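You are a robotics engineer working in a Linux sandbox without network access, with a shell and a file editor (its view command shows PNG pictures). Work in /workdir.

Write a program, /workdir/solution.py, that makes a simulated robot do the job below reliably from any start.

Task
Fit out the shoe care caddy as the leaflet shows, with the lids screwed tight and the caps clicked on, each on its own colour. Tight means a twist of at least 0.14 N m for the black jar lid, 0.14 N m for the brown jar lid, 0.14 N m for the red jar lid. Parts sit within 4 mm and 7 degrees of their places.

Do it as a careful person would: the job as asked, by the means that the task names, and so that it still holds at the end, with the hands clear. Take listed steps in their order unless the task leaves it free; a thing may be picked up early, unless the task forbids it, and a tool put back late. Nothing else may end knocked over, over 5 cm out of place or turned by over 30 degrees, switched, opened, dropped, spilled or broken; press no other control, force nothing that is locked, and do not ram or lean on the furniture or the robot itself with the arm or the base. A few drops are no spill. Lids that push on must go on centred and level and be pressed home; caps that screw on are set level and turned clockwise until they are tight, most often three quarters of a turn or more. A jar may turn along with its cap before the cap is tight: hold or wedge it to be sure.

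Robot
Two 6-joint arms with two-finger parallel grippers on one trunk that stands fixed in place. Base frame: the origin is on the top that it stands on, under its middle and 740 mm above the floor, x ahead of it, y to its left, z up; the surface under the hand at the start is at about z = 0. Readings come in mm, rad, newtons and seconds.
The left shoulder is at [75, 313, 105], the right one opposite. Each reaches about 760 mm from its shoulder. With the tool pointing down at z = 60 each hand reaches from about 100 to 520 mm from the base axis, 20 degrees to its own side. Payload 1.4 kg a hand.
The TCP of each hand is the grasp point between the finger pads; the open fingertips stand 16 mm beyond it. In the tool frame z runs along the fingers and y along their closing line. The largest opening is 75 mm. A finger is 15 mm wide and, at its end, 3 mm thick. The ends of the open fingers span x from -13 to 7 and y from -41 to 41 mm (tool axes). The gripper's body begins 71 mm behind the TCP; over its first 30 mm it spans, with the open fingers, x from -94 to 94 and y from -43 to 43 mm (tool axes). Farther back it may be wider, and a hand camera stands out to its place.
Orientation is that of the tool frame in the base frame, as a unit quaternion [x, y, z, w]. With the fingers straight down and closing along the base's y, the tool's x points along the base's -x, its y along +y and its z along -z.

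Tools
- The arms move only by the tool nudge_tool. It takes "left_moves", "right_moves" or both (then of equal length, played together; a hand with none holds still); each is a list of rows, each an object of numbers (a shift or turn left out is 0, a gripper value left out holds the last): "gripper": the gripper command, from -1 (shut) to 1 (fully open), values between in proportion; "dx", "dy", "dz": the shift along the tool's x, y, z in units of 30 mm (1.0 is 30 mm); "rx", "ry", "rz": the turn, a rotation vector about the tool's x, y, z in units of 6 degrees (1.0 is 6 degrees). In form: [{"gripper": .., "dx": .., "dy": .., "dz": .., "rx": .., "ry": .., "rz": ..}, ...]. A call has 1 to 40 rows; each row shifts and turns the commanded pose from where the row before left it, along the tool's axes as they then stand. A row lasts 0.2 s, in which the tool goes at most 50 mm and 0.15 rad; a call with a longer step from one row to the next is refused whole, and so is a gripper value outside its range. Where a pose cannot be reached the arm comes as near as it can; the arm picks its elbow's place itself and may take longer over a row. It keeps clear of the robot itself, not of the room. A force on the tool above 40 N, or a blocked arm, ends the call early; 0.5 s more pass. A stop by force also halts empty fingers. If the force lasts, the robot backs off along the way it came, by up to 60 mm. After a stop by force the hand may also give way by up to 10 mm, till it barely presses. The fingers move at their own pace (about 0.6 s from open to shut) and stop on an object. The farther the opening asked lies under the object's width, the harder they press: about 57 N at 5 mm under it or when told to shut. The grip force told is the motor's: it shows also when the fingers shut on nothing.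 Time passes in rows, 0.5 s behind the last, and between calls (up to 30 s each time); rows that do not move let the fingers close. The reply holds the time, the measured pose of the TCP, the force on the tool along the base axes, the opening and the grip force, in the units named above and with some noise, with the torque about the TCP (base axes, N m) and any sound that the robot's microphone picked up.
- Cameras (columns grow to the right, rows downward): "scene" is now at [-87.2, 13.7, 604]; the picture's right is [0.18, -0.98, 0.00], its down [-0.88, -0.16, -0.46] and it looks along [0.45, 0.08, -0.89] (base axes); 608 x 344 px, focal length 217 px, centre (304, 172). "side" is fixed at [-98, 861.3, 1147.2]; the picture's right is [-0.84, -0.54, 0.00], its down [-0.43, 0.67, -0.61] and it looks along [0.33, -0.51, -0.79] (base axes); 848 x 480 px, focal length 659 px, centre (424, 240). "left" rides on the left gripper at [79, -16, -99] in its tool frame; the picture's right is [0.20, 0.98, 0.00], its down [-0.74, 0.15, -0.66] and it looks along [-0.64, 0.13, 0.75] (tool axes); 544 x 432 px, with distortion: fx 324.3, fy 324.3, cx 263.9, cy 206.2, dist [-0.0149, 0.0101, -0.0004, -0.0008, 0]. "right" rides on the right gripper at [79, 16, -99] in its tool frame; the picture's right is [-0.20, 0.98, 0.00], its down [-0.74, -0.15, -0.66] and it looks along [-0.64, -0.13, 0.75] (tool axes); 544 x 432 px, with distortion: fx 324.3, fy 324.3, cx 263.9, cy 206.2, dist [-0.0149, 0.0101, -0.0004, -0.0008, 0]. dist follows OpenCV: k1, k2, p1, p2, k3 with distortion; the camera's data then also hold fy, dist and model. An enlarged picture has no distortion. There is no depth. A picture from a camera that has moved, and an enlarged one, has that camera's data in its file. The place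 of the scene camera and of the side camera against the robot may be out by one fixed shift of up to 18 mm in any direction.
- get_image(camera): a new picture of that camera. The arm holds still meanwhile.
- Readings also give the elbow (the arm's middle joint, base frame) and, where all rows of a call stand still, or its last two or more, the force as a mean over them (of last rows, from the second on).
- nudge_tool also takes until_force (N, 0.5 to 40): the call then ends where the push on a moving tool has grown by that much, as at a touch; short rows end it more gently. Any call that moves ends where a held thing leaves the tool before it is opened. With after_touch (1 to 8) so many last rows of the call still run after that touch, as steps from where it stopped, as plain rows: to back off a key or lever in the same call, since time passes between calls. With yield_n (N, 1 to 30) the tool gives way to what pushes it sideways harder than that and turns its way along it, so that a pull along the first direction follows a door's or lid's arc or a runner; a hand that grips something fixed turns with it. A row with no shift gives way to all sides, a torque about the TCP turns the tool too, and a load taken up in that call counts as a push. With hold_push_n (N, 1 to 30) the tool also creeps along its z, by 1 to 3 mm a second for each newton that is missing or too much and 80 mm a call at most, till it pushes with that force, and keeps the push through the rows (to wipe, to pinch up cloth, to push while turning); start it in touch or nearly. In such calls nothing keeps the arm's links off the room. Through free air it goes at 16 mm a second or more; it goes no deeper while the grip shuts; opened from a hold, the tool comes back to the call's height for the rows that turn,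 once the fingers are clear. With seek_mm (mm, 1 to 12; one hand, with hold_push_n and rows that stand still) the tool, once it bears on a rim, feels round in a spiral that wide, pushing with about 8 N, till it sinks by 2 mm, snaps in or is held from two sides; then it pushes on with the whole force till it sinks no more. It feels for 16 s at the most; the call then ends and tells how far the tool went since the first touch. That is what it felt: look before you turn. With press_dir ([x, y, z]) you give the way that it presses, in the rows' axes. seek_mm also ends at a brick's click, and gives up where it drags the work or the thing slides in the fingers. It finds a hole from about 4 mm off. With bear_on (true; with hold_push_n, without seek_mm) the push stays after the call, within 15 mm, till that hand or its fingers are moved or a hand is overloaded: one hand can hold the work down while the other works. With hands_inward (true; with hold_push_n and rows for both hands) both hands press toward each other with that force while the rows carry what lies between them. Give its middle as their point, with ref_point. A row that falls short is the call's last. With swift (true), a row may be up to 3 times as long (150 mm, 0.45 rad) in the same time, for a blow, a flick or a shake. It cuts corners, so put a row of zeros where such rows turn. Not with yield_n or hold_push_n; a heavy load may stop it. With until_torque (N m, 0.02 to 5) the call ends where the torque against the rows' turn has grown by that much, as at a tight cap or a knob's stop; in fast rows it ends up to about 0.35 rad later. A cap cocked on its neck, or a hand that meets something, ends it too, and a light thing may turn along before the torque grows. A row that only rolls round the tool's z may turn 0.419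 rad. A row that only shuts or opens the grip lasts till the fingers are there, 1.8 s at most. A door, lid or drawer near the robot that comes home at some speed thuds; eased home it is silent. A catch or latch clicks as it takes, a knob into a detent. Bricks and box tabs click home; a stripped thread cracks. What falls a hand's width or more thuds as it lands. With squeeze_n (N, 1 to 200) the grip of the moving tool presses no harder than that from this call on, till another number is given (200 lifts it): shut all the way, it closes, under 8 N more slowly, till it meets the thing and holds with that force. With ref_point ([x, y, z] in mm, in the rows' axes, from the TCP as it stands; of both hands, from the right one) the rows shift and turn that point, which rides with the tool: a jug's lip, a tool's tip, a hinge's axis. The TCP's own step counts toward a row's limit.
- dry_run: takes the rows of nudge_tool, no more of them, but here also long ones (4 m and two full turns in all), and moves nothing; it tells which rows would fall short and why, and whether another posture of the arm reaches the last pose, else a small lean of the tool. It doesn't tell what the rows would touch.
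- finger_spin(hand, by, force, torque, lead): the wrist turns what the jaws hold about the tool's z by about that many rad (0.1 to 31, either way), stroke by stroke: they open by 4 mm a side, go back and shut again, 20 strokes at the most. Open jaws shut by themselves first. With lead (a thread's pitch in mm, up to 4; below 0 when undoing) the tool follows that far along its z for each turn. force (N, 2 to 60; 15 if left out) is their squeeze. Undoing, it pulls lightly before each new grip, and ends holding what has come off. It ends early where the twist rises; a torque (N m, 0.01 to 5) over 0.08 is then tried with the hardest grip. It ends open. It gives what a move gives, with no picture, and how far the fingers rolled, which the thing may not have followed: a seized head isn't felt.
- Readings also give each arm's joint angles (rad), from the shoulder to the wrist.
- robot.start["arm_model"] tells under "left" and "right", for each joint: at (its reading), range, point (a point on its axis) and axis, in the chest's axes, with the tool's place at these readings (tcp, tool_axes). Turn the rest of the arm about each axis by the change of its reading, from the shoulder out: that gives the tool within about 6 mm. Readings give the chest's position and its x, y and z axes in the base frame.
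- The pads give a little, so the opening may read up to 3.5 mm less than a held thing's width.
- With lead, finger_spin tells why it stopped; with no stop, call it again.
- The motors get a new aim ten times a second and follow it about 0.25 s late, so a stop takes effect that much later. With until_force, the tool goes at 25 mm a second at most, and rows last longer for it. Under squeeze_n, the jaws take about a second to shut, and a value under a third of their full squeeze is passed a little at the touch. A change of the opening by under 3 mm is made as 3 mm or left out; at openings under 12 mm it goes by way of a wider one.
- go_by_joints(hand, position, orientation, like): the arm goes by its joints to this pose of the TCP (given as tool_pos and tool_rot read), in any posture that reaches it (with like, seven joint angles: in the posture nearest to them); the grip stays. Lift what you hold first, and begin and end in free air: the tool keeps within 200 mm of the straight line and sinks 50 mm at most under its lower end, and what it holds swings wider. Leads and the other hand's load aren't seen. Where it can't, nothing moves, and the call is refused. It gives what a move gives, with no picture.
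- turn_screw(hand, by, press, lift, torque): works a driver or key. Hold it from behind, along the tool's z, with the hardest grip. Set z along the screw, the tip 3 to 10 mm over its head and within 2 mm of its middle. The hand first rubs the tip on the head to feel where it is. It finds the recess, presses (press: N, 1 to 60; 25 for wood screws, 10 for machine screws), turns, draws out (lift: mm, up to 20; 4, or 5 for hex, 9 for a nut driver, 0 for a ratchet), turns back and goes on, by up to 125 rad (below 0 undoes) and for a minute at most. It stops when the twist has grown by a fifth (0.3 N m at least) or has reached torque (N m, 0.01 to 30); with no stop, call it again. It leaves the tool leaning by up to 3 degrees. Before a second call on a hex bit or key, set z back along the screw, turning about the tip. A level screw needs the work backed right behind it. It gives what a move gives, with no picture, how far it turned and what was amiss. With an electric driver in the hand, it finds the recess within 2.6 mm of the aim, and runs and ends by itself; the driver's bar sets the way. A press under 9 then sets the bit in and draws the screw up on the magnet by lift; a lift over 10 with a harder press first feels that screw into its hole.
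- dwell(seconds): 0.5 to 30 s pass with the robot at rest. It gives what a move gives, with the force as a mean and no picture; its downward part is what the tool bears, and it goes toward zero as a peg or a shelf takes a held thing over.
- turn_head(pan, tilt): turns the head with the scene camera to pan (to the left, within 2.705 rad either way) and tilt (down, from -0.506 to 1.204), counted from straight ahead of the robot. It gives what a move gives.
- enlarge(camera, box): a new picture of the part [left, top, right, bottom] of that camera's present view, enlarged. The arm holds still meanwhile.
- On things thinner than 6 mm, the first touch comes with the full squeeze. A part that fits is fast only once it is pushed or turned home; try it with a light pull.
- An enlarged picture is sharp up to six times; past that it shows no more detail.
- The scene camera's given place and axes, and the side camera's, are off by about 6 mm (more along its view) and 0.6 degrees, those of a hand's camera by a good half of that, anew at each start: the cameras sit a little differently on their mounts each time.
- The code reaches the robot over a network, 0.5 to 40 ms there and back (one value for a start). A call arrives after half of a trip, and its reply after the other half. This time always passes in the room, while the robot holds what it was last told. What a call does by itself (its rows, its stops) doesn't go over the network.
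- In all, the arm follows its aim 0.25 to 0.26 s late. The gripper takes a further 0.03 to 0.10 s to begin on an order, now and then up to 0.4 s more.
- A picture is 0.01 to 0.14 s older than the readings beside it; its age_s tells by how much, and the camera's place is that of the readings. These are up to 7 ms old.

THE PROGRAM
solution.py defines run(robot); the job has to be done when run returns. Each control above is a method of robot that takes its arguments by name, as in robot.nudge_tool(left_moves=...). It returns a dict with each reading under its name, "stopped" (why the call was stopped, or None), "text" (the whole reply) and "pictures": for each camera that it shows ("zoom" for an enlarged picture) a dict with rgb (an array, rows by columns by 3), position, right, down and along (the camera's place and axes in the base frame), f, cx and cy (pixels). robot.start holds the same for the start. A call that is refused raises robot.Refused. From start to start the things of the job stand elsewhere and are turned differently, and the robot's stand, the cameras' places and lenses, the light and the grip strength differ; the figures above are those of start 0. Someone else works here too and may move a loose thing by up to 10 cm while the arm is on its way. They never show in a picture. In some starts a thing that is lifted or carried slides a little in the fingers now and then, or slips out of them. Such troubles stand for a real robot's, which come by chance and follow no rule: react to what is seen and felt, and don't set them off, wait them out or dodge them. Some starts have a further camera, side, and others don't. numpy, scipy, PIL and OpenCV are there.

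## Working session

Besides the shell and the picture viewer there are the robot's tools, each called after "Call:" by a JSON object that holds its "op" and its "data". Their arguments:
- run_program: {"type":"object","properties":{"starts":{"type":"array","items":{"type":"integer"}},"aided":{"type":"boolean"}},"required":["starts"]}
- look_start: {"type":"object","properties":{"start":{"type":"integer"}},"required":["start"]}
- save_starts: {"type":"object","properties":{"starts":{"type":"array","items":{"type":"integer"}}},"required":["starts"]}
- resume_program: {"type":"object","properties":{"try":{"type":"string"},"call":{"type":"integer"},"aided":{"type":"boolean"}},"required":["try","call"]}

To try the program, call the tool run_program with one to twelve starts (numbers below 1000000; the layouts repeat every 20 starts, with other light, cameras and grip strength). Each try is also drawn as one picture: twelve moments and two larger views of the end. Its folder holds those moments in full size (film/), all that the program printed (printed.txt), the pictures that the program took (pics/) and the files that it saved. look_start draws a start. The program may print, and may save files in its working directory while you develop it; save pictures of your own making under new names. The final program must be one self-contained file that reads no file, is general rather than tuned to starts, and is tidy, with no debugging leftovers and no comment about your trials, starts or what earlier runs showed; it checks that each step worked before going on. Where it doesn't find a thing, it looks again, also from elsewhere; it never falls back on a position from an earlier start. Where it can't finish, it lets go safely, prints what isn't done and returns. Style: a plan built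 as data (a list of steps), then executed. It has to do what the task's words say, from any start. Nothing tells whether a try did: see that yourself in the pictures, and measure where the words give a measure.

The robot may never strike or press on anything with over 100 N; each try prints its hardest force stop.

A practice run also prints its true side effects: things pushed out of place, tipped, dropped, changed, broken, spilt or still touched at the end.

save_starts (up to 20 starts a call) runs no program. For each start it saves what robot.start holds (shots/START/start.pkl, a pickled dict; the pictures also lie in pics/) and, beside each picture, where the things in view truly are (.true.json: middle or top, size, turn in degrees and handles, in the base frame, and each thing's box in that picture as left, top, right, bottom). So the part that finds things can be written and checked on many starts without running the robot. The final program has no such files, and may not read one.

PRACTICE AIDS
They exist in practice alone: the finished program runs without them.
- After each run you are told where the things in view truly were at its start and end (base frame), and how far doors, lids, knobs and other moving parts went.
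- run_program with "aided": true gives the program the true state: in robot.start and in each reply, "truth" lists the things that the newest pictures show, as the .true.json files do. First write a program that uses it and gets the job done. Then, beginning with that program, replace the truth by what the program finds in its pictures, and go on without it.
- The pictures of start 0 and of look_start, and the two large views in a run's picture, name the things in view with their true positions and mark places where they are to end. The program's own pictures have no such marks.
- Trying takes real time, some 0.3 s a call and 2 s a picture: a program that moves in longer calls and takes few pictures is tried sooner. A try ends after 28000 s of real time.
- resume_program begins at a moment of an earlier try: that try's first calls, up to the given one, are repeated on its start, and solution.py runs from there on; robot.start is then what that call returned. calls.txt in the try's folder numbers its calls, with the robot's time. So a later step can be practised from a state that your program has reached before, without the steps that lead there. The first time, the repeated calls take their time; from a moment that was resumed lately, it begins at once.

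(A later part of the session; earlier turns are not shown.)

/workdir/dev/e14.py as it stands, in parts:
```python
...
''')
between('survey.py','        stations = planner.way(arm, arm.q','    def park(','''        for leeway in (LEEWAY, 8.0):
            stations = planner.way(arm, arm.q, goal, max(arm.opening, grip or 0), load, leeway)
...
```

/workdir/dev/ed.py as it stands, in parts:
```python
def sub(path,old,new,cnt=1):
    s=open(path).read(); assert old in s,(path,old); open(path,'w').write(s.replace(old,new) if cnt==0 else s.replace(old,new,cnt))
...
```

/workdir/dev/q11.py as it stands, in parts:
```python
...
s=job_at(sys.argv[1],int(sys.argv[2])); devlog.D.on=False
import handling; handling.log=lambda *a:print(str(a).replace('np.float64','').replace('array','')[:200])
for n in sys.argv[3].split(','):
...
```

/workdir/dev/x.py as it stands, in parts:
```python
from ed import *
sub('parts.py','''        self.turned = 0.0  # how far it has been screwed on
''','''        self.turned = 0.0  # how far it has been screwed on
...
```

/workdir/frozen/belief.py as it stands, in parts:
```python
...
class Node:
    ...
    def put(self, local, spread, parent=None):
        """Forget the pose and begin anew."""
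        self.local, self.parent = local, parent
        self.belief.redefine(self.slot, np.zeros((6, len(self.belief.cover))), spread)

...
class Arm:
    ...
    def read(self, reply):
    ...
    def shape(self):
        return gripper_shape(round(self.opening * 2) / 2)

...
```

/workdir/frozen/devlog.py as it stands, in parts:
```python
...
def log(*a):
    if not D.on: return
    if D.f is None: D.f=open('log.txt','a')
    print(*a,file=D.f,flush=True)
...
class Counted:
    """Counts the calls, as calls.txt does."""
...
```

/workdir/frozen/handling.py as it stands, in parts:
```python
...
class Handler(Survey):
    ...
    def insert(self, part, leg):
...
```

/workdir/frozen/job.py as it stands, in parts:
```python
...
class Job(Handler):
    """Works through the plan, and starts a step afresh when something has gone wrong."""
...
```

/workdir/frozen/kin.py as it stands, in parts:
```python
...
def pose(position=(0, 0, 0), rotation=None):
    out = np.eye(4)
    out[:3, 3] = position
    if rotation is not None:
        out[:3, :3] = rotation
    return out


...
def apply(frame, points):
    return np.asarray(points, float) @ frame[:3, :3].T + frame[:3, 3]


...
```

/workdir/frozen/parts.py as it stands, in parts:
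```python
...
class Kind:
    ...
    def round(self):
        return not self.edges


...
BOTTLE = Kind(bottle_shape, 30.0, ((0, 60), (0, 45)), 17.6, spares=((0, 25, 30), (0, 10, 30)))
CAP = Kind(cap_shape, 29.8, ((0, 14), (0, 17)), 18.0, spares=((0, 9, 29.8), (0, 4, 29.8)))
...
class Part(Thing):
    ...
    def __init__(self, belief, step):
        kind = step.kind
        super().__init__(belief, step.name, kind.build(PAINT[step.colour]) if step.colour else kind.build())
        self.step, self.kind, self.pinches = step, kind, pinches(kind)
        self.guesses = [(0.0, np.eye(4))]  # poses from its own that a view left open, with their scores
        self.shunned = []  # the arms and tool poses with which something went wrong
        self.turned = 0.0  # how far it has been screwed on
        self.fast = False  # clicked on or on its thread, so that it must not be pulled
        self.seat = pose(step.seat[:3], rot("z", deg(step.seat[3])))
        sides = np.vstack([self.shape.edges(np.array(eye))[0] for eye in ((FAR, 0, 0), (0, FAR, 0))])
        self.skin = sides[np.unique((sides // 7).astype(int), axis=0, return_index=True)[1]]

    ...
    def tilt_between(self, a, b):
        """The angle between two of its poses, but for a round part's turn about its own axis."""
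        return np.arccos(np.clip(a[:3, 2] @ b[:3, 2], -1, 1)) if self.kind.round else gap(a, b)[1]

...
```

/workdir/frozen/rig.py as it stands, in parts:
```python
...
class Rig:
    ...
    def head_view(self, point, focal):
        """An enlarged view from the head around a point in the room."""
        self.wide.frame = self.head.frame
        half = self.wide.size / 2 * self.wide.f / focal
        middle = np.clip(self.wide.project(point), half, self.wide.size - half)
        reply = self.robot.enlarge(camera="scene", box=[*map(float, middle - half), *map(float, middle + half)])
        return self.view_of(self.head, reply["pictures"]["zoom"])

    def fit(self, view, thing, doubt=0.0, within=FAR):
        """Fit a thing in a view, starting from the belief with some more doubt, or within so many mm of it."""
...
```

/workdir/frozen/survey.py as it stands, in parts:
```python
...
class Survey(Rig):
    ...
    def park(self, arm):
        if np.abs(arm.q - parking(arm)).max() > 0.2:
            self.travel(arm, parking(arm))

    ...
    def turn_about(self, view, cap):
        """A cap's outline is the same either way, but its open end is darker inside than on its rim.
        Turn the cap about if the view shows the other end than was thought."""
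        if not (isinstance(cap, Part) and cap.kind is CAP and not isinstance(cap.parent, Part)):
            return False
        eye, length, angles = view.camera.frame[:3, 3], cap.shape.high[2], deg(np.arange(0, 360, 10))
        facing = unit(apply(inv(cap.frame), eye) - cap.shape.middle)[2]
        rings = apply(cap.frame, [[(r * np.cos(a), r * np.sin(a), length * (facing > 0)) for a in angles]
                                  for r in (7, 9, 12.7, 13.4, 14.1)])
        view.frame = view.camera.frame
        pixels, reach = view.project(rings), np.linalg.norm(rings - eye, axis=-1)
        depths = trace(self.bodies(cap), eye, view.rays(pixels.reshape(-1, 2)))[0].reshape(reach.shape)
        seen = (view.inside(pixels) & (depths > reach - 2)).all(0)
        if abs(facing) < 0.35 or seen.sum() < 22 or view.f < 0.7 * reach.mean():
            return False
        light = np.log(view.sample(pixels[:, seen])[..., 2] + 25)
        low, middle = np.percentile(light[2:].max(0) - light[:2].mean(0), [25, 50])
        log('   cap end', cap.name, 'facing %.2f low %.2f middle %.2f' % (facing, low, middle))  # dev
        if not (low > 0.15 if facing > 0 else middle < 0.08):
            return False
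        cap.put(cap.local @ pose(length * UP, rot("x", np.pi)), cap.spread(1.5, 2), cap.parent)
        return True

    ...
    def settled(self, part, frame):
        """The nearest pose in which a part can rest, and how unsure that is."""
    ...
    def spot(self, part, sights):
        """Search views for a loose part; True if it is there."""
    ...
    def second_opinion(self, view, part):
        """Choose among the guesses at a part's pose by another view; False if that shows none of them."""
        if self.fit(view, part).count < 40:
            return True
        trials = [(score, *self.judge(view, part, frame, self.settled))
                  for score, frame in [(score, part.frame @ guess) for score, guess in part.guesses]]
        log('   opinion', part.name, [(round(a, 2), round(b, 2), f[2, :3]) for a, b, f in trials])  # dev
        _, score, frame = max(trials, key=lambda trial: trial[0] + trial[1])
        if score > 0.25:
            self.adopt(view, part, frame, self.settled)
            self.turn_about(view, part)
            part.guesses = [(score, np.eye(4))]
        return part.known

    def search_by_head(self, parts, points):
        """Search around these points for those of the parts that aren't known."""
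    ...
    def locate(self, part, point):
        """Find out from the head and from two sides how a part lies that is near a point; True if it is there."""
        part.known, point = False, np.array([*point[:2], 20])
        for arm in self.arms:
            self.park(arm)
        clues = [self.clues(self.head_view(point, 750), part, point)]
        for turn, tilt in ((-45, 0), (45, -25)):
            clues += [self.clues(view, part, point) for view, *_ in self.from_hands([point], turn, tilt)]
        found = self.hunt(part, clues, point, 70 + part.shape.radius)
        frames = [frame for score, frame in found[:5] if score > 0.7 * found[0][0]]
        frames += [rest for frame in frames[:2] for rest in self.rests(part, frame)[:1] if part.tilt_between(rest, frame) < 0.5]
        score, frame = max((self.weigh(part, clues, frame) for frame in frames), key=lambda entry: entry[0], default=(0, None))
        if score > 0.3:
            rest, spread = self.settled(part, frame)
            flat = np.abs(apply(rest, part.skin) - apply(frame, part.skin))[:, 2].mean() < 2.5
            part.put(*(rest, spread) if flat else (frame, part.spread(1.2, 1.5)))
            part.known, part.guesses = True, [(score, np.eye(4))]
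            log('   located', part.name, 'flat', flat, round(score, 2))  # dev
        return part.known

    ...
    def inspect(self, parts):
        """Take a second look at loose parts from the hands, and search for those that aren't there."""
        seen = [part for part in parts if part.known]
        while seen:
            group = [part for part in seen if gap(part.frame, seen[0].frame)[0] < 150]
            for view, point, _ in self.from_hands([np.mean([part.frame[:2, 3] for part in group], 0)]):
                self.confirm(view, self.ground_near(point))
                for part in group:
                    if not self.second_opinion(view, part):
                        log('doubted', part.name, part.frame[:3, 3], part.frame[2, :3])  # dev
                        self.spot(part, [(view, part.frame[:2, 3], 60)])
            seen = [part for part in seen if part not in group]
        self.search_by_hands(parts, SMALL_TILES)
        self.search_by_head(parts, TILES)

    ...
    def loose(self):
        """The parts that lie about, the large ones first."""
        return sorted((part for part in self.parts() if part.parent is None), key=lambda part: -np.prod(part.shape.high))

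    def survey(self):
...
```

```bash
cd /workdir; grep -n -E "white cap|blue cap" runs/043_start44/log.txt | cut -c1-260 | head -60
```

```text
593:   fit v10 white cap: share 0.82 n 68 blur 3.3 d [ 2.25 -1.78  0.09] [-0.   -0.01 -0.02] chi 0.6
594:   fit v10 white cap: share 0.81 n 68 blur 3.3 d [ 0.07 -0.07  0.05] [-0. -0. -0.] chi 0.1
595:   spot white cap 0.53 [500.32 -97.85   0.05] [ 0. -0.  1.]
596:   fit v10 white cap: share 0.10 n 71 blur 3.3 d [  0.3  -10.54   0.41] [-0.02 -0.01 -0.17] chi 2.3
597:   spot white cap 0.05 [ 582.3  -542.54    0.41] [ 0. -0.  1.]
598:   fit v10 white cap: share 0.11 n 75 blur 3.1 d [5.06 0.3  0.24] [-0.01 -0.01  0.08] chi 1.1
599:   spot white cap 0.06 [ 639.06 -523.7     0.24] [ 0. -0.  1.]
600:   fit v10 white cap: share 0.66 n 58 blur 3.4 d [-3.7  -0.03  0.91] [ 0.01 -0.7  -0.01] chi 0.8
601:   fit v10 white cap: share 0.71 n 58 blur 3.4 d [-0.81 -0.01 -0.18] [ 0.   0.1 -0. ] chi 0.2
602:   spot white cap 0.43 [490.65 -85.98  14.89] [-0.  1. -0.]
603:   fit v10 white cap: share 0.70 n 60 blur 3.4 d [ 3.13 -0.03 -1.11] [  0.   -13.47   0.  ] chi 1.8
604:   fit v10 white cap: share 0.69 n 61 blur 3.4 d [ 0.5  -0.    0.05] [ 0.   -1.24  0.  ] chi 0.2
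605:   spot white cap 0.43 [ 497.49 -109.27   14.9 ] [ 0.  1. -0.]
606:   fit v10 white cap: share 0.68 n 62 blur 3.4 d [ 3.59 -0.04 -0.44] [-0.   0.5  0. ] chi 0.8
607:   fit v10 white cap: share 0.69 n 62 blur 3.4 d [0.27 0.   0.06] [ 0.   -0.17  0.  ] chi 0.1
608:   spot white cap 0.43 [ 497.55 -109.25   14.9 ] [ 0.  1. -0.]
609:   fit v10 white cap: share 0.75 n 65 blur 3.3 d [ 0.53  1.44 -0.06] [-0.    0.    0.02] chi 0.3
610:   fit v10 white cap: share 0.77 n 65 blur 3.3 d [ 0.04  0.11 -0.04] [-0.  0.  0.] chi 0.1
611:   spot white cap 0.49 [498.57 -97.55  24.64] [ 0.  0. -1.]
612:   fit v10 white cap: share 0.19 n 57 blur 3.4 d [ 1.88 13.59 -0.6 ] [-0.03  0.02  0.2 ] chi 3.0
613:   spot white cap 0.09 [ 579.88 -541.59   25.2 ] [ 0.  0. -1.]
614:   fit v10 white cap: share 0.30 n 30 blur 4.2 d [-1.38  0.54  0.01] [0.   0.   0.03] chi 0.3
615:   spot white cap 0.10 [ 300.62 -540.54   24.59] [ 0. -0. -1.]
616:   fit v11 white cap: share 0.36 n 44 blur 4.1 d [-1.27 -2.56  0.09] [-0.    0.01 -0.05] chi 0.6
617:   fit v11 white cap: share 0.31 n 49 blur 4.2 d [-0.01 -1.66  0.08] [-0.    0.   -0.02] chi 0.4
618:   spot white cap 0.15 [ 301.71 -544.22    0.08] [-0. -0.  1.]
619:   fit v11 white cap: share 0.00 n 0 blur 3.7 d [0. 0. 0.] [0. 0. 0.] chi 0.0
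620:   spot white cap 0.00 [ 407. -540.    0.] [0. 0. 1.]
621:   fit v11 white cap: share 0.00 n 0 blur 3.7 d [0. 0. 0.] [0. 0. 0.] chi 0.0
622:   spot white cap 0.00 [ 395. -540.    0.] [0. 0. 1.]
623:   fit v11 white cap: share 0.33 n 40 blur 4.4 d [ 0.6  -0.1  -2.28] [0.   0.45 0.01] chi 0.5
624:   fit v11 white cap: share 0.32 n 37 blur 4.4 d [ 0.15 -0.17 -3.32] [ 0.01 -0.04  0.01] chi 0.7
625:   spot white cap 0.15 [ 303.72 -522.1    14.73] [ 0.  1. -0.]
626:   fit v11 white cap: share 0.18 n 22 blur 4.2 d [-0.02 -0.18  4.17] [-0.01 -3.45 -0.01] chi 1.0
627:   spot white cap 0.05 [ 304.91 -547.86   14.72] [-0.  1.  0.]
628:   fit v11 white cap: share 0.43 n 21 blur 4.1 d [-0.84 -0.23  5.02] [-0.01 -1.77 -0.01] chi 1.1
629:   fit v11 white cap: share 0.38 n 21 blur 4.2 d [ 0.14 -0.16  3.21] [-0.01 -0.56 -0.01] chi 0.7
630:   spot white cap 0.10 [ 303.79 -544.07   14.74] [-0.  1.  0.]
631:   fit v11 white cap: share 0.33 n 27 blur 4.2 d [-2.44  1.55 -0.01] [-0.   -0.    0.06] chi 0.6
632:   fit v11 white cap: share 0.33 n 27 blur 4.3 d [-0.1   1.67 -0.08] [-0.   -0.    0.02] chi 0.4
633:   spot white cap 0.10 [ 300.46 -543.23   24.68] [-0.  0. -1.]
634:   fit v11 white cap: share 0.00 n 0 blur 3.8 d [0. 0. 0.] [0. 0. 0.] chi 0.0
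635:   spot white cap 0.00 [ 403.  -540.    24.6] [ 0.  0. -1.]
636:   fit v11 white cap: share 0.00 n 0 blur 3.8 d [0. 0. 0.] [0. 0. 0.] chi 0.0
637:   spot white cap 0.00 [ 391.  -540.    24.6] [ 0.  0. -1.]
638:   fit v12 white cap: share 0.79 n 71 blur 3.3 d [2.01 0.68 0.07] [-0.01 -0.    0.02] chi 0.5
639:   fit v12 white cap: share 0.82 n 68 blur 3.3 d [ 0.07 -0.09  0.04] [-0. -0. -0.] chi 0.1
640:   spot white cap 0.54 [500.09 -97.41   0.04] [ 0. -0.  1.]
641:   fit v12 white cap: share 0.70 n 60 blur 3.4 d [ 7.22 -0.08 -0.8 ] [ -0.   -11.64   0.  ] chi 2.1
642:   fit v12 white cap: share 0.74 n 61 blur 3.4 d [ 1.05 -0.02  0.17] [ 0.   -1.95  0.  ] chi 0.3
643:   spot white cap 0.46 [ 497.24 -109.13   14.88] [ 0.  1. -0.]
644:   fit v12 white cap: share 0.71 n 59 blur 3.4 d [-1.01 -0.04 -2.06] [  0.  -13.3  -0. ] chi 1.7
645:   fit v12 white cap: share 0.74 n 58 blur 3.4 d [ 0.11  0.01 -0.08] [-0.   -1.26  0.  ] chi 0.2
646:   spot white cap 0.47 [490.02 -85.96  14.91] [0. 1. 0.]
647:   fit v12 white cap: share 0.71 n 62 blur 3.4 d [ 8.2  -0.1  -1.14] [-0.    1.71  0.01] chi 1.8
648:   fit v12 white cap: share 0.73 n 62 blur 3.4 d [ 0.38 -0.    0.06] [ 0.   -0.49  0.  ] chi 0.1
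649:   spot white cap 0.45 [ 497.18 -109.16   14.9 ] [ 0.  1. -0.]
650:   fit v12 white cap: share 0.78 n 65 blur 3.3 d [ 4.27 -0.3  -0.11] [-0.01  0.01 -0.02] chi 0.9
651:   fit v12 white cap: share 0.78 n 65 blur 3.3 d [ 0.09  0.02 -0.05] [-0.01 -0.   -0.  ] chi 0.1
652:   spot white cap 0.51 [498.36 -97.72  24.65] [-0.  0. -1.]
```

```bash
cd /workdir; grep -n -E "opinion|doubted" runs/043_start4*/log.txt runs/043_start5*/log.txt | sed 's/np.float64//g; s/array//g; s#runs/043_start##; s#/log.txt##' | grep -E "cap|doubted|bottle" | cut -c1-250
```

```text
40:261:   opinion white bottle [((0.82), 0.84, ([-0.,  0.,  1.]))]
40:276:   opinion white cap [((0.8), 0.79, ([0., 0., 1.]))]
40:285:   opinion blue cap [((0.66), 0.51, ([-0.,  0.,  1.])), ((0.58), 0.37, ([ 0.,  1., -0.])), ((0.46), 0.36, ([ 0.,  1., -0.]))]
40:300:   opinion blue bottle [((0.71), 0.71, ([-0.,  0.,  1.]))]
41:283:   opinion white bottle [((0.79), 0.85, ([-0.,  0.,  1.]))]
41:309:   opinion blue bottle [((0.58), 0.7, ([-0.,  0.,  1.])), ((0.43), 0.19, ([-0.01,  0.99, -0.14]))]
41:326:   opinion blue cap [((0.75), 0.69, ([-0., -0.,  1.])), ((0.67), 0.37, ([0., 1., 0.])), ((0.48), 0.61, ([-0., -0., -1.]))]
42:422:   opinion white bottle [((0.73), 0.61, ([0., 0., 1.]))]
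42:448:   opinion blue bottle [((0.76), 0.79, ([-0., -0.,  1.])), ((0.54), 0.1, ([-0.03,  0.98, -0.17])), ((0.48), 0.1, ([ 0.06,  0.99, -0.14])), ((0.46), 0.1, ([-0.  ,  0.99, -0.12]))]
42:473:   opinion blue cap [((0.76), 0.75, ([ 0., -0.,  1.])), ((0.7), 0.36, ([0., 1., 0.])), ((0.69), 0.34, ([ 0.,  1., -0.])), ((0.49), 0.7, ([ 0.,  0., -1.]))]
43:498:   opinion white cap [((0.72), 0.75, ([-0.,  0.,  1.])), ((0.71), 0.4, ([ 0.,  1., -0.])), ((0.5), 0.76, ([-0., -0., -1.]))]
43:511:   opinion white bottle [((0.85), 0.85, ([-0., -0.,  1.]))]
43:519:   opinion blue bottle [((0.56), 0.78, ([-0., -0.,  1.])), ((0.35), 0.44, ([0., 1., 0.])), ((0.34), 0.11, ([ 0.,  1., -0.]))]
43:540:   opinion blue cap [((0.74), 0.78, ([-0.,  0.,  1.])), ((0.65), 0.55, ([0., 1., 0.])), ((0.45), 0.69, ([-0., -0., -1.]))]
44:745:   opinion white bottle [((0.8), 0.88, ([-0.,  0.,  1.]))]
44:770:   opinion white cap [((0.54), 0.28, ([-0.,  0.,  1.])), ((0.44), 0.29, ([0., 1., 0.])), ((0.43), 0.35, ([-0.,  1., -0.])), ((0.35), 0.28, ([ 0.,  0., -1.]))]
44:780:   opinion blue cap [((0.78), 0.75, ([ 0., -0.,  1.])), ((0.62), 0.43, ([-0.,  1.,  0.])), ((0.47), 0.65, ([-0.,  0., -1.]))]
44:794:   opinion blue bottle [((0.54), 0.45, ([-0.,  1.,  0.]))]
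45:437:   opinion white bottle [((0.73), 0.84, ([-0.,  0.,  1.])), ((0.46), 0.09, ([-0.16,  0.97, -0.17]))]
45:462:   opinion white cap [((0.65), 0.76, ([0., 0., 1.])), ((0.63), 0.35, ([0., 1., 0.])), ((0.61), 0.38, ([0., 1., 0.])), ((0.49), 0.37, ([-0.,  1., -0.])), ((0.4), 0.74, ([ 0., -0., -1.]))]
45:479:   opinion blue bottle [((0.54), 0.68, ([-0.,  0.,  1.])), ((0.47), 0.19, ([-0.08,  0.99, -0.11])), ((0.4), 0.09, ([-0.01,  0.99,  0.16]))]
45:494:   opinion blue cap [((0.77), 0.75, ([-0., -0.,  1.])), ((0.68), 0.41, ([0., 1., 0.]))]
47:438:   opinion white bottle [((0.81), 0.83, ([-0.,  0.,  1.]))]
47:452:   opinion white cap [((0.71), 0.71, ([ 0., -0.,  1.])), ((0.67), 0.31, ([0., 1., 0.]))]
47:462:   opinion blue cap [((0.75), 0.67, ([0., 0., 1.])), ((0.63), 0.56, ([-0.,  1.,  0.])), ((0.46), 0.62, ([-0., -0., -1.]))]
47:480:   opinion blue bottle [((0.6), 0.69, ([-0., -0.,  1.])), ((0.45), 0.25, ([-0.08,  0.98, -0.16])), ((0.38), 0.19, ([0.21, 0.97, 0.1 ]))]
48:259:   opinion white bottle [((0.82), 0.8, ([-0., -0.,  1.])), ((0.61), 0.79, ([ 0., -0.,  1.]))]
48:283:   opinion blue bottle [((0.64), 0.73, ([-0., -0.,  1.]))]
48:296:   opinion white cap [((0.87), 0.87, ([0., 0., 1.]))]
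48:311:   opinion blue cap [((0.7), 0.64, ([ 0., -0.,  1.])), ((0.66), 0.32, ([0., 1., 0.])), ((0.44), 0.57, ([-0.,  1., -0.])), ((0.43), 0.56, ([ 0.,  0., -1.]))]
51:442:   opinion white cap [((0.86), 0.78, ([0., 0., 1.]))]
51:448:   opinion blue cap [((0.81), 0.79, ([-0.,  0.,  1.]))]
51:462:   opinion white bottle [((0.82), 0.86, ([-0., -0.,  1.])), ((0.51), 0.0, ([-0., -0.,  1.]))]
51:469:   opinion blue bottle [((0.56), 0.67, ([-0.,  0.,  1.])), ((0.41), 0.22, ([-0.,  1.,  0.]))]
53:314:   opinion white cap [((0.79), 0.82, ([0., 0., 1.])), ((0.63), 0.83, ([0., 0., 1.])), ((0.53), 0.76, ([ 0.,  0., -1.]))]
53:328:   opinion white bottle [((0.81), 0.84, ([-0., -0.,  1.]))]
53:336:   opinion blue bottle [((0.47), 0.48, ([-0., -0.,  1.])), ((0.4), 0.14, ([-0.,  1., -0.])), ((0.35), 0.08, ([-0.,  1.,  0.]))]
53:362:   opinion blue cap [((0.73), 0.58, ([-0., -0.,  1.])), ((0.45), 0.48, ([-0.,  0., -1.]))]
```

```bash
cd /workdir; awk 'NR>652' runs/043_start44/log.txt | grep -n -E "white cap" | sed 's/np.float64//g; s/array//g' | cut -c1-200 | sed -n 1,200p | tail -50
```

```text
1:   fit v12 white cap: share 1.00 n 10 blur 3.1 d [  1.39 -10.83   0.02] [ 0.    0.   -0.22] chi 2.3
2:   spot white cap 0.00 [611.39 -79.17  24.58] [ 0. -0. -1.]
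3:   fit v13 white cap: share 0.00 n 0 blur 5.2 d [0. 0. 0.] [0. 0. 0.] chi 0.0
4:   spot white cap 0.00 [  75.  -126.    24.6] [ 0.  0. -1.]
5:   spot white cap 0.00 [514. 640.   0.] [0. 0. 1.]
6:   spot white cap 0.00 [482. 640.   0.] [0. 0. 1.]
7:   fit v14 white cap: share 0.88 n 8 blur 2.8 d [ 3.48 -0.64  0.05] [ 0.   -0.01 -0.04] chi 0.8
8:   spot white cap 0.08 [533.48 231.36   0.05] [0. 0. 1.]
9:   spot white cap 0.00 [526.7 631.3  14.9] [0. 1. 0.]
10:   spot white cap 0.00 [509.3 648.7  14.9] [0. 1. 0.]
11:   spot white cap 0.00 [514.  640.   24.6] [ 0.  0. -1.]
12:   spot white cap 0.00 [478.  640.   24.6] [ 0.  0. -1.]
13:   fit v14 white cap: share 0.78 n 27 blur 3.3 d [ 2.21  1.64 -0.02] [0.   0.   0.05] chi 0.6
14:   fit v14 white cap: share 1.00 n 18 blur 3.2 d [0.1  0.21 0.  ] [-0.  0.  0.] chi 0.0
15:   spot white cap 0.24 [532.31 322.16  24.6 ] [ 0.  0. -1.]
16:   spot white cap 0.00 [139. 428.   0.] [0. 0. 1.]
17:   spot white cap 0.00 [147. 496.   0.] [0. 0. 1.]
18:   spot white cap 0.00 [167. 560.   0.] [0. 0. 1.]
19:   spot white cap 0.00 [135.  424.   24.6] [ 0.  0. -1.]
20:   spot white cap 0.00 [155.  524.   24.6] [ 0.  0. -1.]
21:   spot white cap 0.00 [143.  484.   24.6] [ 0.  0. -1.]
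22:   fit v12 white cap: share 0.82 n 68 blur 3.3 d [0.   0.01 0.04] [-0. -0.  0.] chi 0.1
109:   fit v22 white cap: share 0.39 n 51 blur 0.5 d [-0.45  0.03 -0.27] [-0.02  0.07  0.04] chi 1.0
110:   fit v22 white cap: share 0.51 n 51 blur 3.2 d [-1.2  -1.57 -0.05] [-0.    0.01 -0.05] chi 0.5
111:   fit v22 white cap: share 0.47 n 53 blur 3.2 d [-0.04 -0.76 -0.02] [ 0.    0.01 -0.02] chi 0.2
112:   fit v22 white cap: share 0.53 n 49 blur 3.2 d [ 3.87  0.1  -1.37] [-0.    0.16  0.02] chi 1.0
113:   fit v22 white cap: share 0.53 n 47 blur 3.2 d [0.42 0.02 0.04] [-0.   -1.64  0.  ] chi 0.2
114:   fit v22 white cap: share 0.55 n 51 blur 3.2 d [ 4.06 -0.05 -2.45] [  0.   -10.74   0.01] chi 1.7
115:   fit v22 white cap: share 0.63 n 51 blur 3.2 d [ 1.02  0.02 -0.16] [ 0.   -2.99 -0.  ] chi 0.4
116:   fit v22 white cap: share 0.50 n 58 blur 3.1 d [-2.04 -4.71 -0.04] [ 0.01  0.01 -0.13] chi 1.3
117:   fit v22 white cap: share 0.53 n 58 blur 3.1 d [-0.46 -0.03 -0.  ] [-0.  0.  0.] chi 0.1
118:   opinion white cap [((0.54), 0.28, ([-0.,  0.,  1.])), ((0.44), 0.29, ([0., 1., 0.])), ((0.43), 0.35, ([-0.,  1., -0.])), ((0.35), 0.28, ([ 0.,  0., -1.]))]
119:   fit v22 white cap: share 0.48 n 54 blur 3.2 d [ 0.01 -0.05 -0.01] [ 0.  0. -0.] chi 0.0
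120:   cap end white cap facing 0.60 low -0.14 middle -0.04
844:   fit v113 white cap: share 0.61 n 74 blur 0.6 d [ 1.24  1.29 -0.11] [-0. -0.  0.] chi 2.2
845:   fit v113 white cap: share 0.68 n 65 blur 5.3 d [1.25 1.55 0.01] [-0. -0.  0.] chi 0.3
1452:   fit v193 white cap: share 0.69 n 65 blur 0.2 d [0.09 0.07 0.01] [-0. -0.  0.] chi 0.5
1453:   fit v193 white cap: share 0.70 n 66 blur 5.2 d [0.24 0.26 0.01] [-0.01 -0.    0.  ] chi 0.1
1488:   fit v202 white cap: share 0.69 n 65 blur 0.2 d [0.03 0.03 0.01] [-0. -0.  0.] chi 0.3
1489:   fit v202 white cap: share 0.69 n 65 blur 5.2 d [0.13 0.22 0.01] [-0.01 -0.    0.  ] chi 0.1
1552:   fit v218 white cap: share 0.69 n 65 blur 0.1 d [0.03 0.02 0.01] [-0. -0. -0.] chi 0.3
1553:   fit v218 white cap: share 0.68 n 65 blur 5.2 d [0.17 0.25 0.01] [-0. -0.  0.] chi 0.1
1566:   fit v224 white cap: share 0.69 n 65 blur 0.1 d [0.02 0.01 0.01] [-0. -0. -0.] chi 0.2
1567:   fit v224 white cap: share 0.68 n 65 blur 5.2 d [0.13 0.22 0.01] [-0.01 -0.    0.  ] chi 0.1
1580:   fit v230 white cap: share 0.69 n 65 blur 0.1 d [0.01 0.01 0.01] [-0. -0. -0.] chi 0.2
1581:   fit v230 white cap: share 0.68 n 65 blur 5.2 d [0.11 0.21 0.01] [-0. -0.  0.] chi 0.1
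1594:   fit v236 white cap: share 0.69 n 65 blur 0.1 d [0.01 0.01 0.01] [-0. -0. -0.] chi 0.2
1595:   fit v236 white cap: share 0.68 n 65 blur 5.2 d [0.08 0.2  0.01] [-0. -0.  0.] chi 0.1
```

```bash
cd /workdir; python - <<'E'
import re,glob
for f in sorted(glob.glob('runs/04[0-3]_start*/log.txt')):
    t=open(f).read()
    if 'opinion' not in t: continue
    out=[];seen=set()
    for l in t.split('\n'):
        if l.startswith('   opinion'):
            l=l.replace('np.float64','').replace('array','')
            name=' '.join(l.split()[1:3]); tr=eval(l[l.index('['):])
            b=max(tr,key=lambda x:x[0]+x[1]); seen.add(name)
            if b[1]<0.5: out.append(f'{name} {b[0]},{b[1]} n{len(tr)}')
    al={f'{c} {k}' for c in('black','brown','red') for k in('jar','lid')}|{f'{c} {k}' for c in('white','blue') for k in('cap','bottle')}
    print(f[5:16],out,'NONE:',al-seen)
E
```

```text
042_start22 [] NONE: {'white cap'}
042_start24 [] NONE: set()
042_start33 ['blue bottle 0.62,0.47 n2'] NONE: {'black lid', 'brown lid'}
043_start40 ['red lid 0.8,0.28 n1'] NONE: set()
043_start41 [] NONE: {'white cap'}
043_start42 ['red lid 0.88,0.32 n1'] NONE: {'white cap'}
043_start43 ['brown lid 0.46,0.41 n4'] NONE: set()
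043_start44 ['black lid 0.44,0.48 n4', 'white cap 0.54,0.28 n4', 'blue bottle 0.54,0.45 n1'] NONE: {'brown lid'}
043_start45 [] NONE: set()
043_start47 [] NONE: {'brown lid'}
043_start48 ['brown lid 0.63,0.43 n1'] NONE: set()
043_start51 ['brown lid 0.63,0.39 n1'] NONE: set()
043_start53 ['blue bottle 0.47,0.48 n3', 'brown lid 0.64,0.49 n1'] NONE: set()
```

```bash
cd /workdir/dev; cat ed.py; python - <<'E'
from ed import *
sub('survey.py','''        part.known, point = False, np.array([*point[:2], 20])
        for arm in self.arms:
            self.park(arm)
        clues = [self.clues(self.head_view(point, 750), part, point)]''','''        axis, point = part.frame[:3, 2] * part.known, np.array([*point[:2], 20])
        part.known = False
        for arm in self.arms:
            self.park(arm)
        clues = [self.clues(self.head_view(point, 750), part, point)]''')
sub('survey.py','''            rest, spread = self.settled(part, frame)
            flat = np.abs(apply(rest, part.skin) - apply(frame, part.skin))[:, 2].mean() < 2.5
            part.put(*(rest, spread) if flat else (frame, part.spread(1.2, 1.5)))
            part.known, part.guesses = True, [(score, np.eye(4))]
''','''            if part.kind is CAP and frame[:3, 2] @ axis < -0.8:
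                frame = frame @ part.end_for_end
            rest, spread = self.settled(part, frame)
            points = part.skin * ([0, 0, 1] if part.kind.round else 1)
            flat = np.abs(apply(rest, points) - apply(frame, points))[:, 2].mean() < 2.5
            flat &= part.tilt_between(rest, frame) < deg(7)
            part.put(*(rest, spread) if flat else (frame, part.spread(1.2, 1.5)))
            part.known, part.guesses = True, [(score, np.eye(4))]
            for clue in clues:
                self.turn_about(clue.view, part)
''')
sub('survey.py','''        cap.put(cap.local @ pose(length * UP, rot("x", np.pi)), cap.spread(1.5, 2), cap.parent)''','''        cap.put(cap.local @ cap.end_for_end, cap.spread(1.5, 2), cap.parent)''')
sub('parts.py','''        self.seat = pose(step.seat[:3], rot("z", deg(step.seat[3])))
''','''        self.seat = pose(step.seat[:3], rot("z", deg(step.seat[3])))
        self.end_for_end = pose(self.shape.high[2] * UP, rot("x", np.pi))
''')
sub('survey.py','''        """Choose among the guesses at a part's pose by another view; False if that shows none of them."""
        if self.fit(view, part).count < 40:
            return True
''','''        """Choose among the guesses at a part's pose by another view; gives how well that bears the choice out."""
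        if self.fit(view, part).count < 40:
            return float(len(part.guesses) == 1)
''')
sub('survey.py','''            part.guesses = [(score, np.eye(4))]
        return part.known

    def search_by_head''','''            part.guesses = [(score, np.eye(4))]
        return score

    def search_by_head''')
sub('survey.py','''        seen = [part for part in parts if part.known]
''','''        seen, doubtful = [part for part in parts if part.known], []
''')
sub('survey.py','''                    if not self.second_opinion(view, part):
                        log('doubted', part.name, part.frame[:3, 3], part.frame[2, :3])  # dev
                        self.spot(part, [(view, part.frame[:2, 3], 60)])
            seen = [part for part in seen if part not in group]
''','''                    if self.second_opinion(view, part) < 0.42 and part.kind in (BOTTLE, CAP):
                        doubtful.append(part)
                    elif not part.known:
                        log('doubted', part.name, part.frame[:3, 3], part.frame[2, :3])  # dev
                        self.spot(part, [(view, part.frame[:2, 3], 60)])
            seen = [part for part in seen if part not in group]
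        for part in doubtful:
            self.locate(part, apply(part.frame, part.shape.middle))
''')
E
cat rig.py; cat belief.py | sed -n 1,182p
```

```text
def sub(path,old,new,cnt=1):
    s=open(path).read(); assert old in s,(path,old); open(path,'w').write(s.replace(old,new) if cnt==0 else s.replace(old,new,cnt))
def between(path,a,b,new):
    s=open(path).read(); i=s.index(a); j=len(s) if b is None else s.index(b,i); open(path,'w').write(s[:i]+new+s[j:])
from planning import *
import re
from devlog import *  # dev

# --------------------------------------------------------------------- rig


class Trouble(Exception):
    """A step did not go as expected."""


class Short(Trouble):
    """An arm could go only a share of its way."""

    def __init__(self, arm, share):
        super().__init__(f"the {arm.hand} arm fell short of its aim")
        self.share = share


def rows_between(poses):
    """The rows of nudge_tool that lead from each pose to the next."""
    twists = [twist_of(a, b) / np.repeat([30.0, deg(6)], 3) for a, b in zip(poses, poses[1:])]
    return [dict(zip(("dx", "dy", "dz", "rx", "ry", "rz"), map(float, twist))) for twist in twists]


def eased(place, pace):
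    """Poses along place(0..1) that start and stop gently, at most pace mm apart."""
    probes = [place(share) for share in np.linspace(0, 1, 7)]
    length = 6 * max(max(d, 330 * a) for d, a in map(gap, probes, probes[1:])) / pace
    count = int(np.ceil(length + min(2.0, 0.5 * length) + 1e-6))
    speeds = np.minimum(np.minimum(np.arange(count), np.arange(count)[::-1]) + 1, 3)
    return [place(share) for share in np.cumsum(speeds) / speeds.sum()]


class Rig:
    """The robot with its cameras, and what is known of the things around it."""

    def __init__(self, robot):
        self.robot, self.belief, self.things = robot, Belief(), {}
        self.arms = [Arm(self.belief, hand) for hand in SIDE]
        self.head = Node(self.belief, np.eye(4), np.zeros((6, 6)))
        self.wide, self.clock = None, 0.0
        self.at_work = None  # the arm and the pose of its tool in the present move
        for arm in self.arms:
            arm.read(robot.start)
            arm.aimed = arm.reading

    def call(self, control, **arguments):
        reply = getattr(self.robot, control)(**arguments)
        self.clock, heard = reply["clock"], reply["text"].partition("heard:")[2].partition("\n")[0]
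        for arm in self.arms:
            arm.read(reply)
            if "snap" in heard and arm.load and arm.load.kind is CAP:
                arm.load.fast = True
        log_call(self, control, arguments, reply)  # dev
        return reply

    # ---- moving

    def nudge(self, arm, poses, grip=None, touch=False, **options):
        """One call that leads the arm's reading through these poses; grip is an opening in mm.
        In touch with something, the arm is meant to lag behind its aim."""
        if poses and np.max(np.divide(gap(arm.aimed, poses[0]), [48, 0.145])) > 1:
            poses = [*eased(lambda share: blend(arm.aimed, poses[0], share), 45), *poses[1:]]
        rows = rows_between([arm.aimed, *poses]) or [{}]
        if grip is not None:
            rows[0]["gripper"] = float(np.clip(grip / 37.5 - 1, -1, 1))
        reply = self.call("nudge_tool", **{arm.hand + "_moves": rows}, **options)
        log_spring(arm, [] if reply["stopped"] else poses)  # dev
        short = re.search(r"out of reach, [^:]*: row (?:\d+, )*(\d+)", reply["text"])
        if reply["stopped"] or "hold_push_n" in options:
            arm.aimed = arm.reading
        elif short and poses:
            arm.aimed = poses[int(short[1]) - 1]
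            raise Short(arm, int(short[1]) / len(poses))
        elif poses:
            scatter = 0.3 + max(np.multiply(gap(arm.aimed, poses[-1]), [1, 300])) / 150
            arm.aimed = blend(poses[-1], arm.reading, 0.0 if touch else min(scatter, 1.0))
        for holder in self.arms:
            if holder.load and not holder.load.fills(holder):
                part, holder.load = holder.load, None
                part.put(part.frame, part.spread(10, 10))
                part.known = False
                raise Trouble(f"the {part.name} slipped out of the fingers")
        return reply

    def follow(self, arm, stations, grip=None, pace=40.0):
        """Pass through these joint angles in free air."""
        poses = []
        for a, b in zip([arm.q, *stations], stations):
            poses += eased(lambda share: forward(arm.hand, a + share * (b - a)), pace)
        for first in range(0, len(poses), 36):
            stopped = self.nudge(arm, poses[first:first + 36], grip)["stopped"]
            if stopped:
                raise Trouble(f"the {arm.hand} arm was stopped on its way: {stopped}")

    def aim(self, arm, tool):
        """What the arm reads when its tool truly has this pose."""
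        q = arm.joints_for(tool)
        if slack(q) < -0.02:
            raise Trouble(f"the {arm.hand} arm can't reach there")
        return forward(arm.hand, q)

    def glide(self, arm, tool, pace=12.0, grip=None, **options):
        """Take the tool along a straight line to a pose."""
        start = arm.frame @ inv(arm.reading) @ arm.aimed
        poses = eased(lambda share: self.aim(arm, blend(start, tool, share)), max(pace, gap(start, tool)[0] / 30))
        return self.nudge(arm, poses, grip, **options)

    def grip(self, arm, opening, **options):
        return self.nudge(arm, [], opening, **options)

    # ---- looking

    def bodies(self, *without):
        """The shapes and poses of all that is known, but for the given things and arms."""
        found = [(thing.shape, thing.frame) for thing in self.things.values() if thing.placed and thing not in without]
        for arm in self.arms:
            found += [] if arm in without else arm.bodies(arm.q, arm.opening)
        return found

    def riders(self, thing):
        """The parts that have been fitted to a thing."""
        return [other for other in self.things.values() if other.done and other.parent is thing]

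    def view_of(self, camera, picture):
        view = View(picture, camera.frame)
        view.camera = camera
        balance(view, self.bodies())
        log_view(self, view, picture)  # dev
        return view

    def hand_view(self, arm):
        return self.view_of(arm.camera, self.robot.get_image(camera=arm.hand)["pictures"][arm.hand])

    def wide_view(self):
        self.wide = self.view_of(self.head, self.robot.get_image(camera="scene")["pictures"]["scene"])
        return self.wide

    def head_view(self, point, focal):
        """An enlarged view from the head around a point in the room."""
        self.wide.frame = self.head.frame
        half = self.wide.size / 2 * self.wide.f / focal
        middle = np.clip(self.wide.project(point), half, self.wide.size - half)
        reply = self.robot.enlarge(camera="scene", box=[*map(float, middle - half), *map(float, middle + half)])
        return self.view_of(self.head, reply["pictures"]["zoom"])

    def fit(self, view, thing, doubt=0.0, within=FAR):
        """Fit a thing in a view, starting from the belief with some more doubt, or within so many mm of it."""
        view.frame, frame, riders = view.camera.frame, thing.frame, self.riders(thing)
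        spread, others = self.belief.relative(view.camera, thing)[2] + doubt, self.bodies(thing, *riders)
        spread = np.linalg.inv(np.linalg.inv(spread) + np.linalg.inv(spread_of(within, FAR)))

        def edges_at(place):
            return outline(view, thing.shape, place, others, [(rider.shape, rider.local) for rider in riders])

        points, tangents = edges_at(frame)[:2]
        if len(points) < 8:
            return Fit(frame, np.zeros((6, 6)))
        scale = view.f * np.mean(1 / np.linalg.norm(apply(frame, points) - view.frame[:3, 3], axis=1))
        if scale > 1.2 * thing.finest:
            view, scale = view.shrunk(scale / thing.finest), thing.finest
        jacobian = edge_geometry(view, frame, points, tangents)[2]
        blur = np.sqrt(np.mean(np.sum(jacobian @ spread * jacobian, 1)))
        fit = align([(view, edges_at)], frame, frame, spread, (5, 3, 2, 2)) if blur < 3.5 else Fit(frame, np.zeros((6, 6)))
        if fit.merit < (0.75 if blur < 2.5 else 0.85) and blur > 1.0:
            searched = search(view, edges_at, frame, spread)
            fit = searched if searched.merit > fit.merit + 0.02 and searched.hits > fit.hits else fit
        fit.good = fit.merit > 0.5 and fit.count >= min(15 + 4 * blur, 150)
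        # Neighbouring edges share their errors, so many count little more than a few.
        fit.trust = min(40 / max(fit.count, 40) * 0.5 / (0.25 + (0.25 * scale) ** 2), 1.0)
        log_fit(self, view, thing, fit, blur, spread)  # dev
        return fit

    def accept(self, view, thing, fit):
        """Correct the belief by a fit."""
        self.belief.absorb(view.camera, thing, inv(view.camera.frame) @ fit.frame, fit.information, fit.trust)

    def sight(self, view, thing, doubt=None):
        """Look for a thing where it should be, and take in what is seen."""
        fit = self.fit(view, thing, 0.0 if doubt is None else doubt)
        if fit.good:
            if doubt is not None:
                thing.loosen(doubt)
            self.accept(view, thing, fit)
        return fit
from models import *
from scipy.linalg import block_diag

# ------------------------------------------------------------------ belief
# The arms' readings, the cameras' places and the things' poses are all a little
# wrong.  One extended Kalman filter corrects them together from the pictures.


def spread_of(shift, turn):
    """Covariance of a twist from its standard deviations in mm and degrees."""
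    return np.diag(np.square(np.r_[np.broadcast_to(shift, 3), deg(np.broadcast_to(turn, 3))]))


class Belief:
    def __init__(self):
        self.cover, self.members = np.zeros((0, 0)), []

    def enrol(self, member, cover):
        member.slot = slice(len(self.cover), len(self.cover) + len(cover))
        self.cover = block_diag(self.cover, cover)
        self.members.append(member)

    def redefine(self, slot, jacobian, noise):
        """The error in slot becomes a linear function of all errors, plus noise."""
        rows = jacobian @ self.cover
        self.cover[slot, :], self.cover[:, slot] = rows, rows.T
        self.cover[slot, slot] = rows @ jacobian.T + noise

    def relative(self, viewer, thing):
        """The thing's pose seen from the viewer, with the Jacobian and covariance of its twist."""
        (eye, eye_jacobian), (frame, jacobian) = viewer.where(), thing.where()
        jacobian = jacobian - adjoint(inv(frame) @ eye) @ eye_jacobian
        return inv(eye) @ frame, jacobian, jacobian @ self.cover @ jacobian.T + spread_of(0.02, 0.005)

    def absorb(self, camera, thing, fitted, information, trust=1.0, with_prior=True):
        """Take in a measured pose; with_prior if it was fitted with the present belief as its prior."""
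        expected, _, spread = self.relative(camera, thing)
        pull = with_prior * trust * np.linalg.solve(spread, twist_of(expected, fitted))
        weight, total = trust * information, np.zeros(len(self.cover))
        for _ in range(3):
            expected, jacobian, spread = self.relative(camera, thing)
            gain = self.cover @ jacobian.T @ np.linalg.inv(np.eye(6) + weight @ spread)
            step = gain @ (weight @ (twist_of(expected, fitted) + jacobian @ total) + pull) - total
            for member in self.members:
                member.correct(step[member.slot])
            total += step
        self.cover -= gain @ weight @ jacobian @ self.cover
        self.cover = (self.cover + self.cover.T) / 2


class Node:
    """An uncertain pose, in the room or riding on a parent."""

    def __init__(self, belief, local, spread, parent=None):
        self.belief, self.local, self.parent = belief, local, parent
        belief.enrol(self, spread)

    @property
    def frame(self):
        return self.local if self.parent is None else self.parent.frame @ self.local

    def where(self):
        """The pose in the room, and how its twist depends on all errors."""
        jacobian = np.zeros((6, len(self.belief.cover)))
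        jacobian[:, self.slot] = np.eye(6)
        if self.parent is None:
            return self.local, jacobian
        base, base_jacobian = self.parent.where()
        return base @ self.local, jacobian + adjoint(inv(self.local)) @ base_jacobian

    def correct(self, step):
        self.local = nudged(self.local, step)

    def loosen(self, spread):
        self.belief.cover[self.slot, self.slot] += spread

    def put(self, local, spread, parent=None):
        """Forget the pose and begin anew."""
        self.local, self.parent = local, parent
        self.belief.redefine(self.slot, np.zeros((6, len(self.belief.cover))), spread)

    def ride(self, parent, spread):
        """Keep the present pose, but go with another parent (None: the room) from now on."""
        local, jacobian = self.where() if parent is None else self.belief.relative(parent, self)[:2]
        self.belief.redefine(self.slot, jacobian, spread)
        self.local, self.parent = local, parent


class Thing(Node):
    finest = 1.3  # px a mm; beyond that the rounding of its edges shows

    def __init__(self, belief, name, shape):
        super().__init__(belief, np.eye(4), np.zeros((6, 6)))
        self.name, self.shape, self.known, self.done = name, shape, False, False

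    @property
    def placed(self):
        """Whether its pose is known, and that of what it rides on."""
        return self.known and (not isinstance(self.parent, Thing) or self.parent.placed)


class Arm:
    """An arm's readings, and a model of how far they are from the truth: the pose of its foot,
    an offset of each joint, the sag of three joints, and a rest that changes as it moves."""

    REST = spread_of(0.7, 0.16)
    finest = 5.0
    MOUNT = {"left": (-0.59897, -0.48817, 1.30398), "right": (-0.51452, -0.63244, 1.6899)}

    def __init__(self, belief, hand):
        self.belief, self.hand = belief, hand
        self.q, self.reading, self.opening, self.load = None, None, 75.0, None
        self.aimed = None  # what it would read in free air under its present command
        self.errors = np.r_[deg([0, 0.3, 0, 0, 0, 0, 0.3, 0.3, 0.4]), np.zeros(6)]
        belief.enrol(self, block_diag(np.diag(deg([1, 1, 1, 3, 2.5, 4, 0.6, 0.6, 0.6]) ** 2), self.REST))
        self.foot = Node(belief, pose(FOOT[hand], rot("y", deg(-0.87))), spread_of([12, 5, 4], [0.4, 0.4, 0.1]))
        mount = pose([79.1, -16.4 * SIDE[hand], -98.9], expm(self.MOUNT[hand]))
        self.camera = Node(belief, mount, spread_of([2.5, 2.5, 4.5], 0.3), self)

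    def read(self, reply):
        hand, before = self.hand, self.q
        self.reading = pose(reply[hand + "_tool_pos"], Rotation.from_quat(reply[hand + "_tool_rot"]).as_matrix())
        self.opening, self.force = reply[hand + "_grip_width"], np.array(reply[hand + "_force"])
        self.moment, self.squeezing = np.array(reply[hand + "_moment"]), reply[hand + "_finger_force"] > 5
        self.q = inverse(hand, self.reading)
        if self.q is None:
            self.q = joints_of(hand, reply[hand + "_joint angles"])
        moved = 0.0 if before is None else np.linalg.norm(self.q - before)
        if moved > 0.003:
            keep, rest = 0.985 * np.exp(-moved / 1.2), slice(self.slot.start + 9, self.slot.stop)
            jacobian = keep * np.eye(len(self.belief.cover))[rest]
            self.belief.redefine(rest, jacobian, (1 - keep ** 2) * self.REST)
            self.errors[9:] *= keep

    def bends(self, q):
        """How the true joint angles depend on the offsets and sags."""
        upper, fore, hand = np.sin(q[1]), np.sin(q[1] + q[2] - FORE_BEND), np.sin(q[1] + q[2] + q[3])
        levers = [upper + 0.7 * fore + 0.2 * hand, fore + 0.3 * hand, hand]
        return np.c_[np.eye(6), np.eye(6)[:, 1:4] * levers]

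    def chain(self, q):
        """As chain, for the arm as it truly stands at these readings."""
        tool, points, spins = chain(self.hand, q + self.bends(q) @ self.errors[:9])
        stand = self.foot.local @ pose(-FOOT[self.hand])
        return nudged(stand @ tool, self.errors[9:]), apply(stand, points), spins @ stand[:3, :3].T

    def tool_at(self, q):
        return self.chain(q)[0]

    def joints_for(self, tool):
        """The readings at which the tool truly has this pose, or None."""
        actual = inverse(self.hand, shifted(inv(self.foot.local) @ nudged(tool, -self.errors[9:]), FOOT[self.hand]))
        if actual is None:
            return None
        return actual - self.bends(actual - self.errors[:6]) @ self.errors[:9]

    @property
    def frame(self):
        return self.tool_at(self.q)

    def where(self):
        frame, points, spins = self.chain(self.q)
        by_joint = np.vstack([(np.cross(spins, frame[:3, 3] - points) @ frame[:3, :3]).T, (spins @ frame[:3, :3]).T])
        jacobian = np.zeros((6, len(self.belief.cover)))
        jacobian[:, self.slot] = np.c_[by_joint @ self.bends(self.q), np.eye(6)]
        jacobian[:, self.foot.slot] = adjoint(inv(frame) @ self.foot.local)
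        return frame, jacobian

    def correct(self, step):
        self.errors += step

    @property
    def shape(self):
        return gripper_shape(round(self.opening * 2) / 2)

    def bodies(self, q, opening):
        """The gripper at these readings, and rough bodies for the upper arm, the forearm and the wrist."""
        tool, points, spins = self.chain(q)
        ways = unit(np.diff(points[1:5], axis=0))
        links = [(shape, pose(point, np.array([np.cross(spins[1], way), spins[1], way]).T))
                 for shape, point, way in zip(LINKS, points[1:], ways)]
        return [(gripper_shape(round(opening * 2) / 2), tool), *links]
```

```bash
cd /workdir/dev; cat stub.txt; ./freeze; cat > /workdir/solution.py <<'F'
import os; os.environ['OMP_NUM_THREADS']='1'
import sys; sys.path.insert(0,'/workdir/frozen')
from job import *
def run(robot):
    robot = Counted(robot)
    job = Job(robot)
    job.survey()
    for p in job.loose(): print(p.name, p.known, apply(p.frame, p.shape.middle).round(), p.frame[:3,2].round(2))
F
```

```text
import os; os.environ['OMP_NUM_THREADS']='1'
import sys; sys.path.insert(0,'/workdir/dev')
from job import *
```

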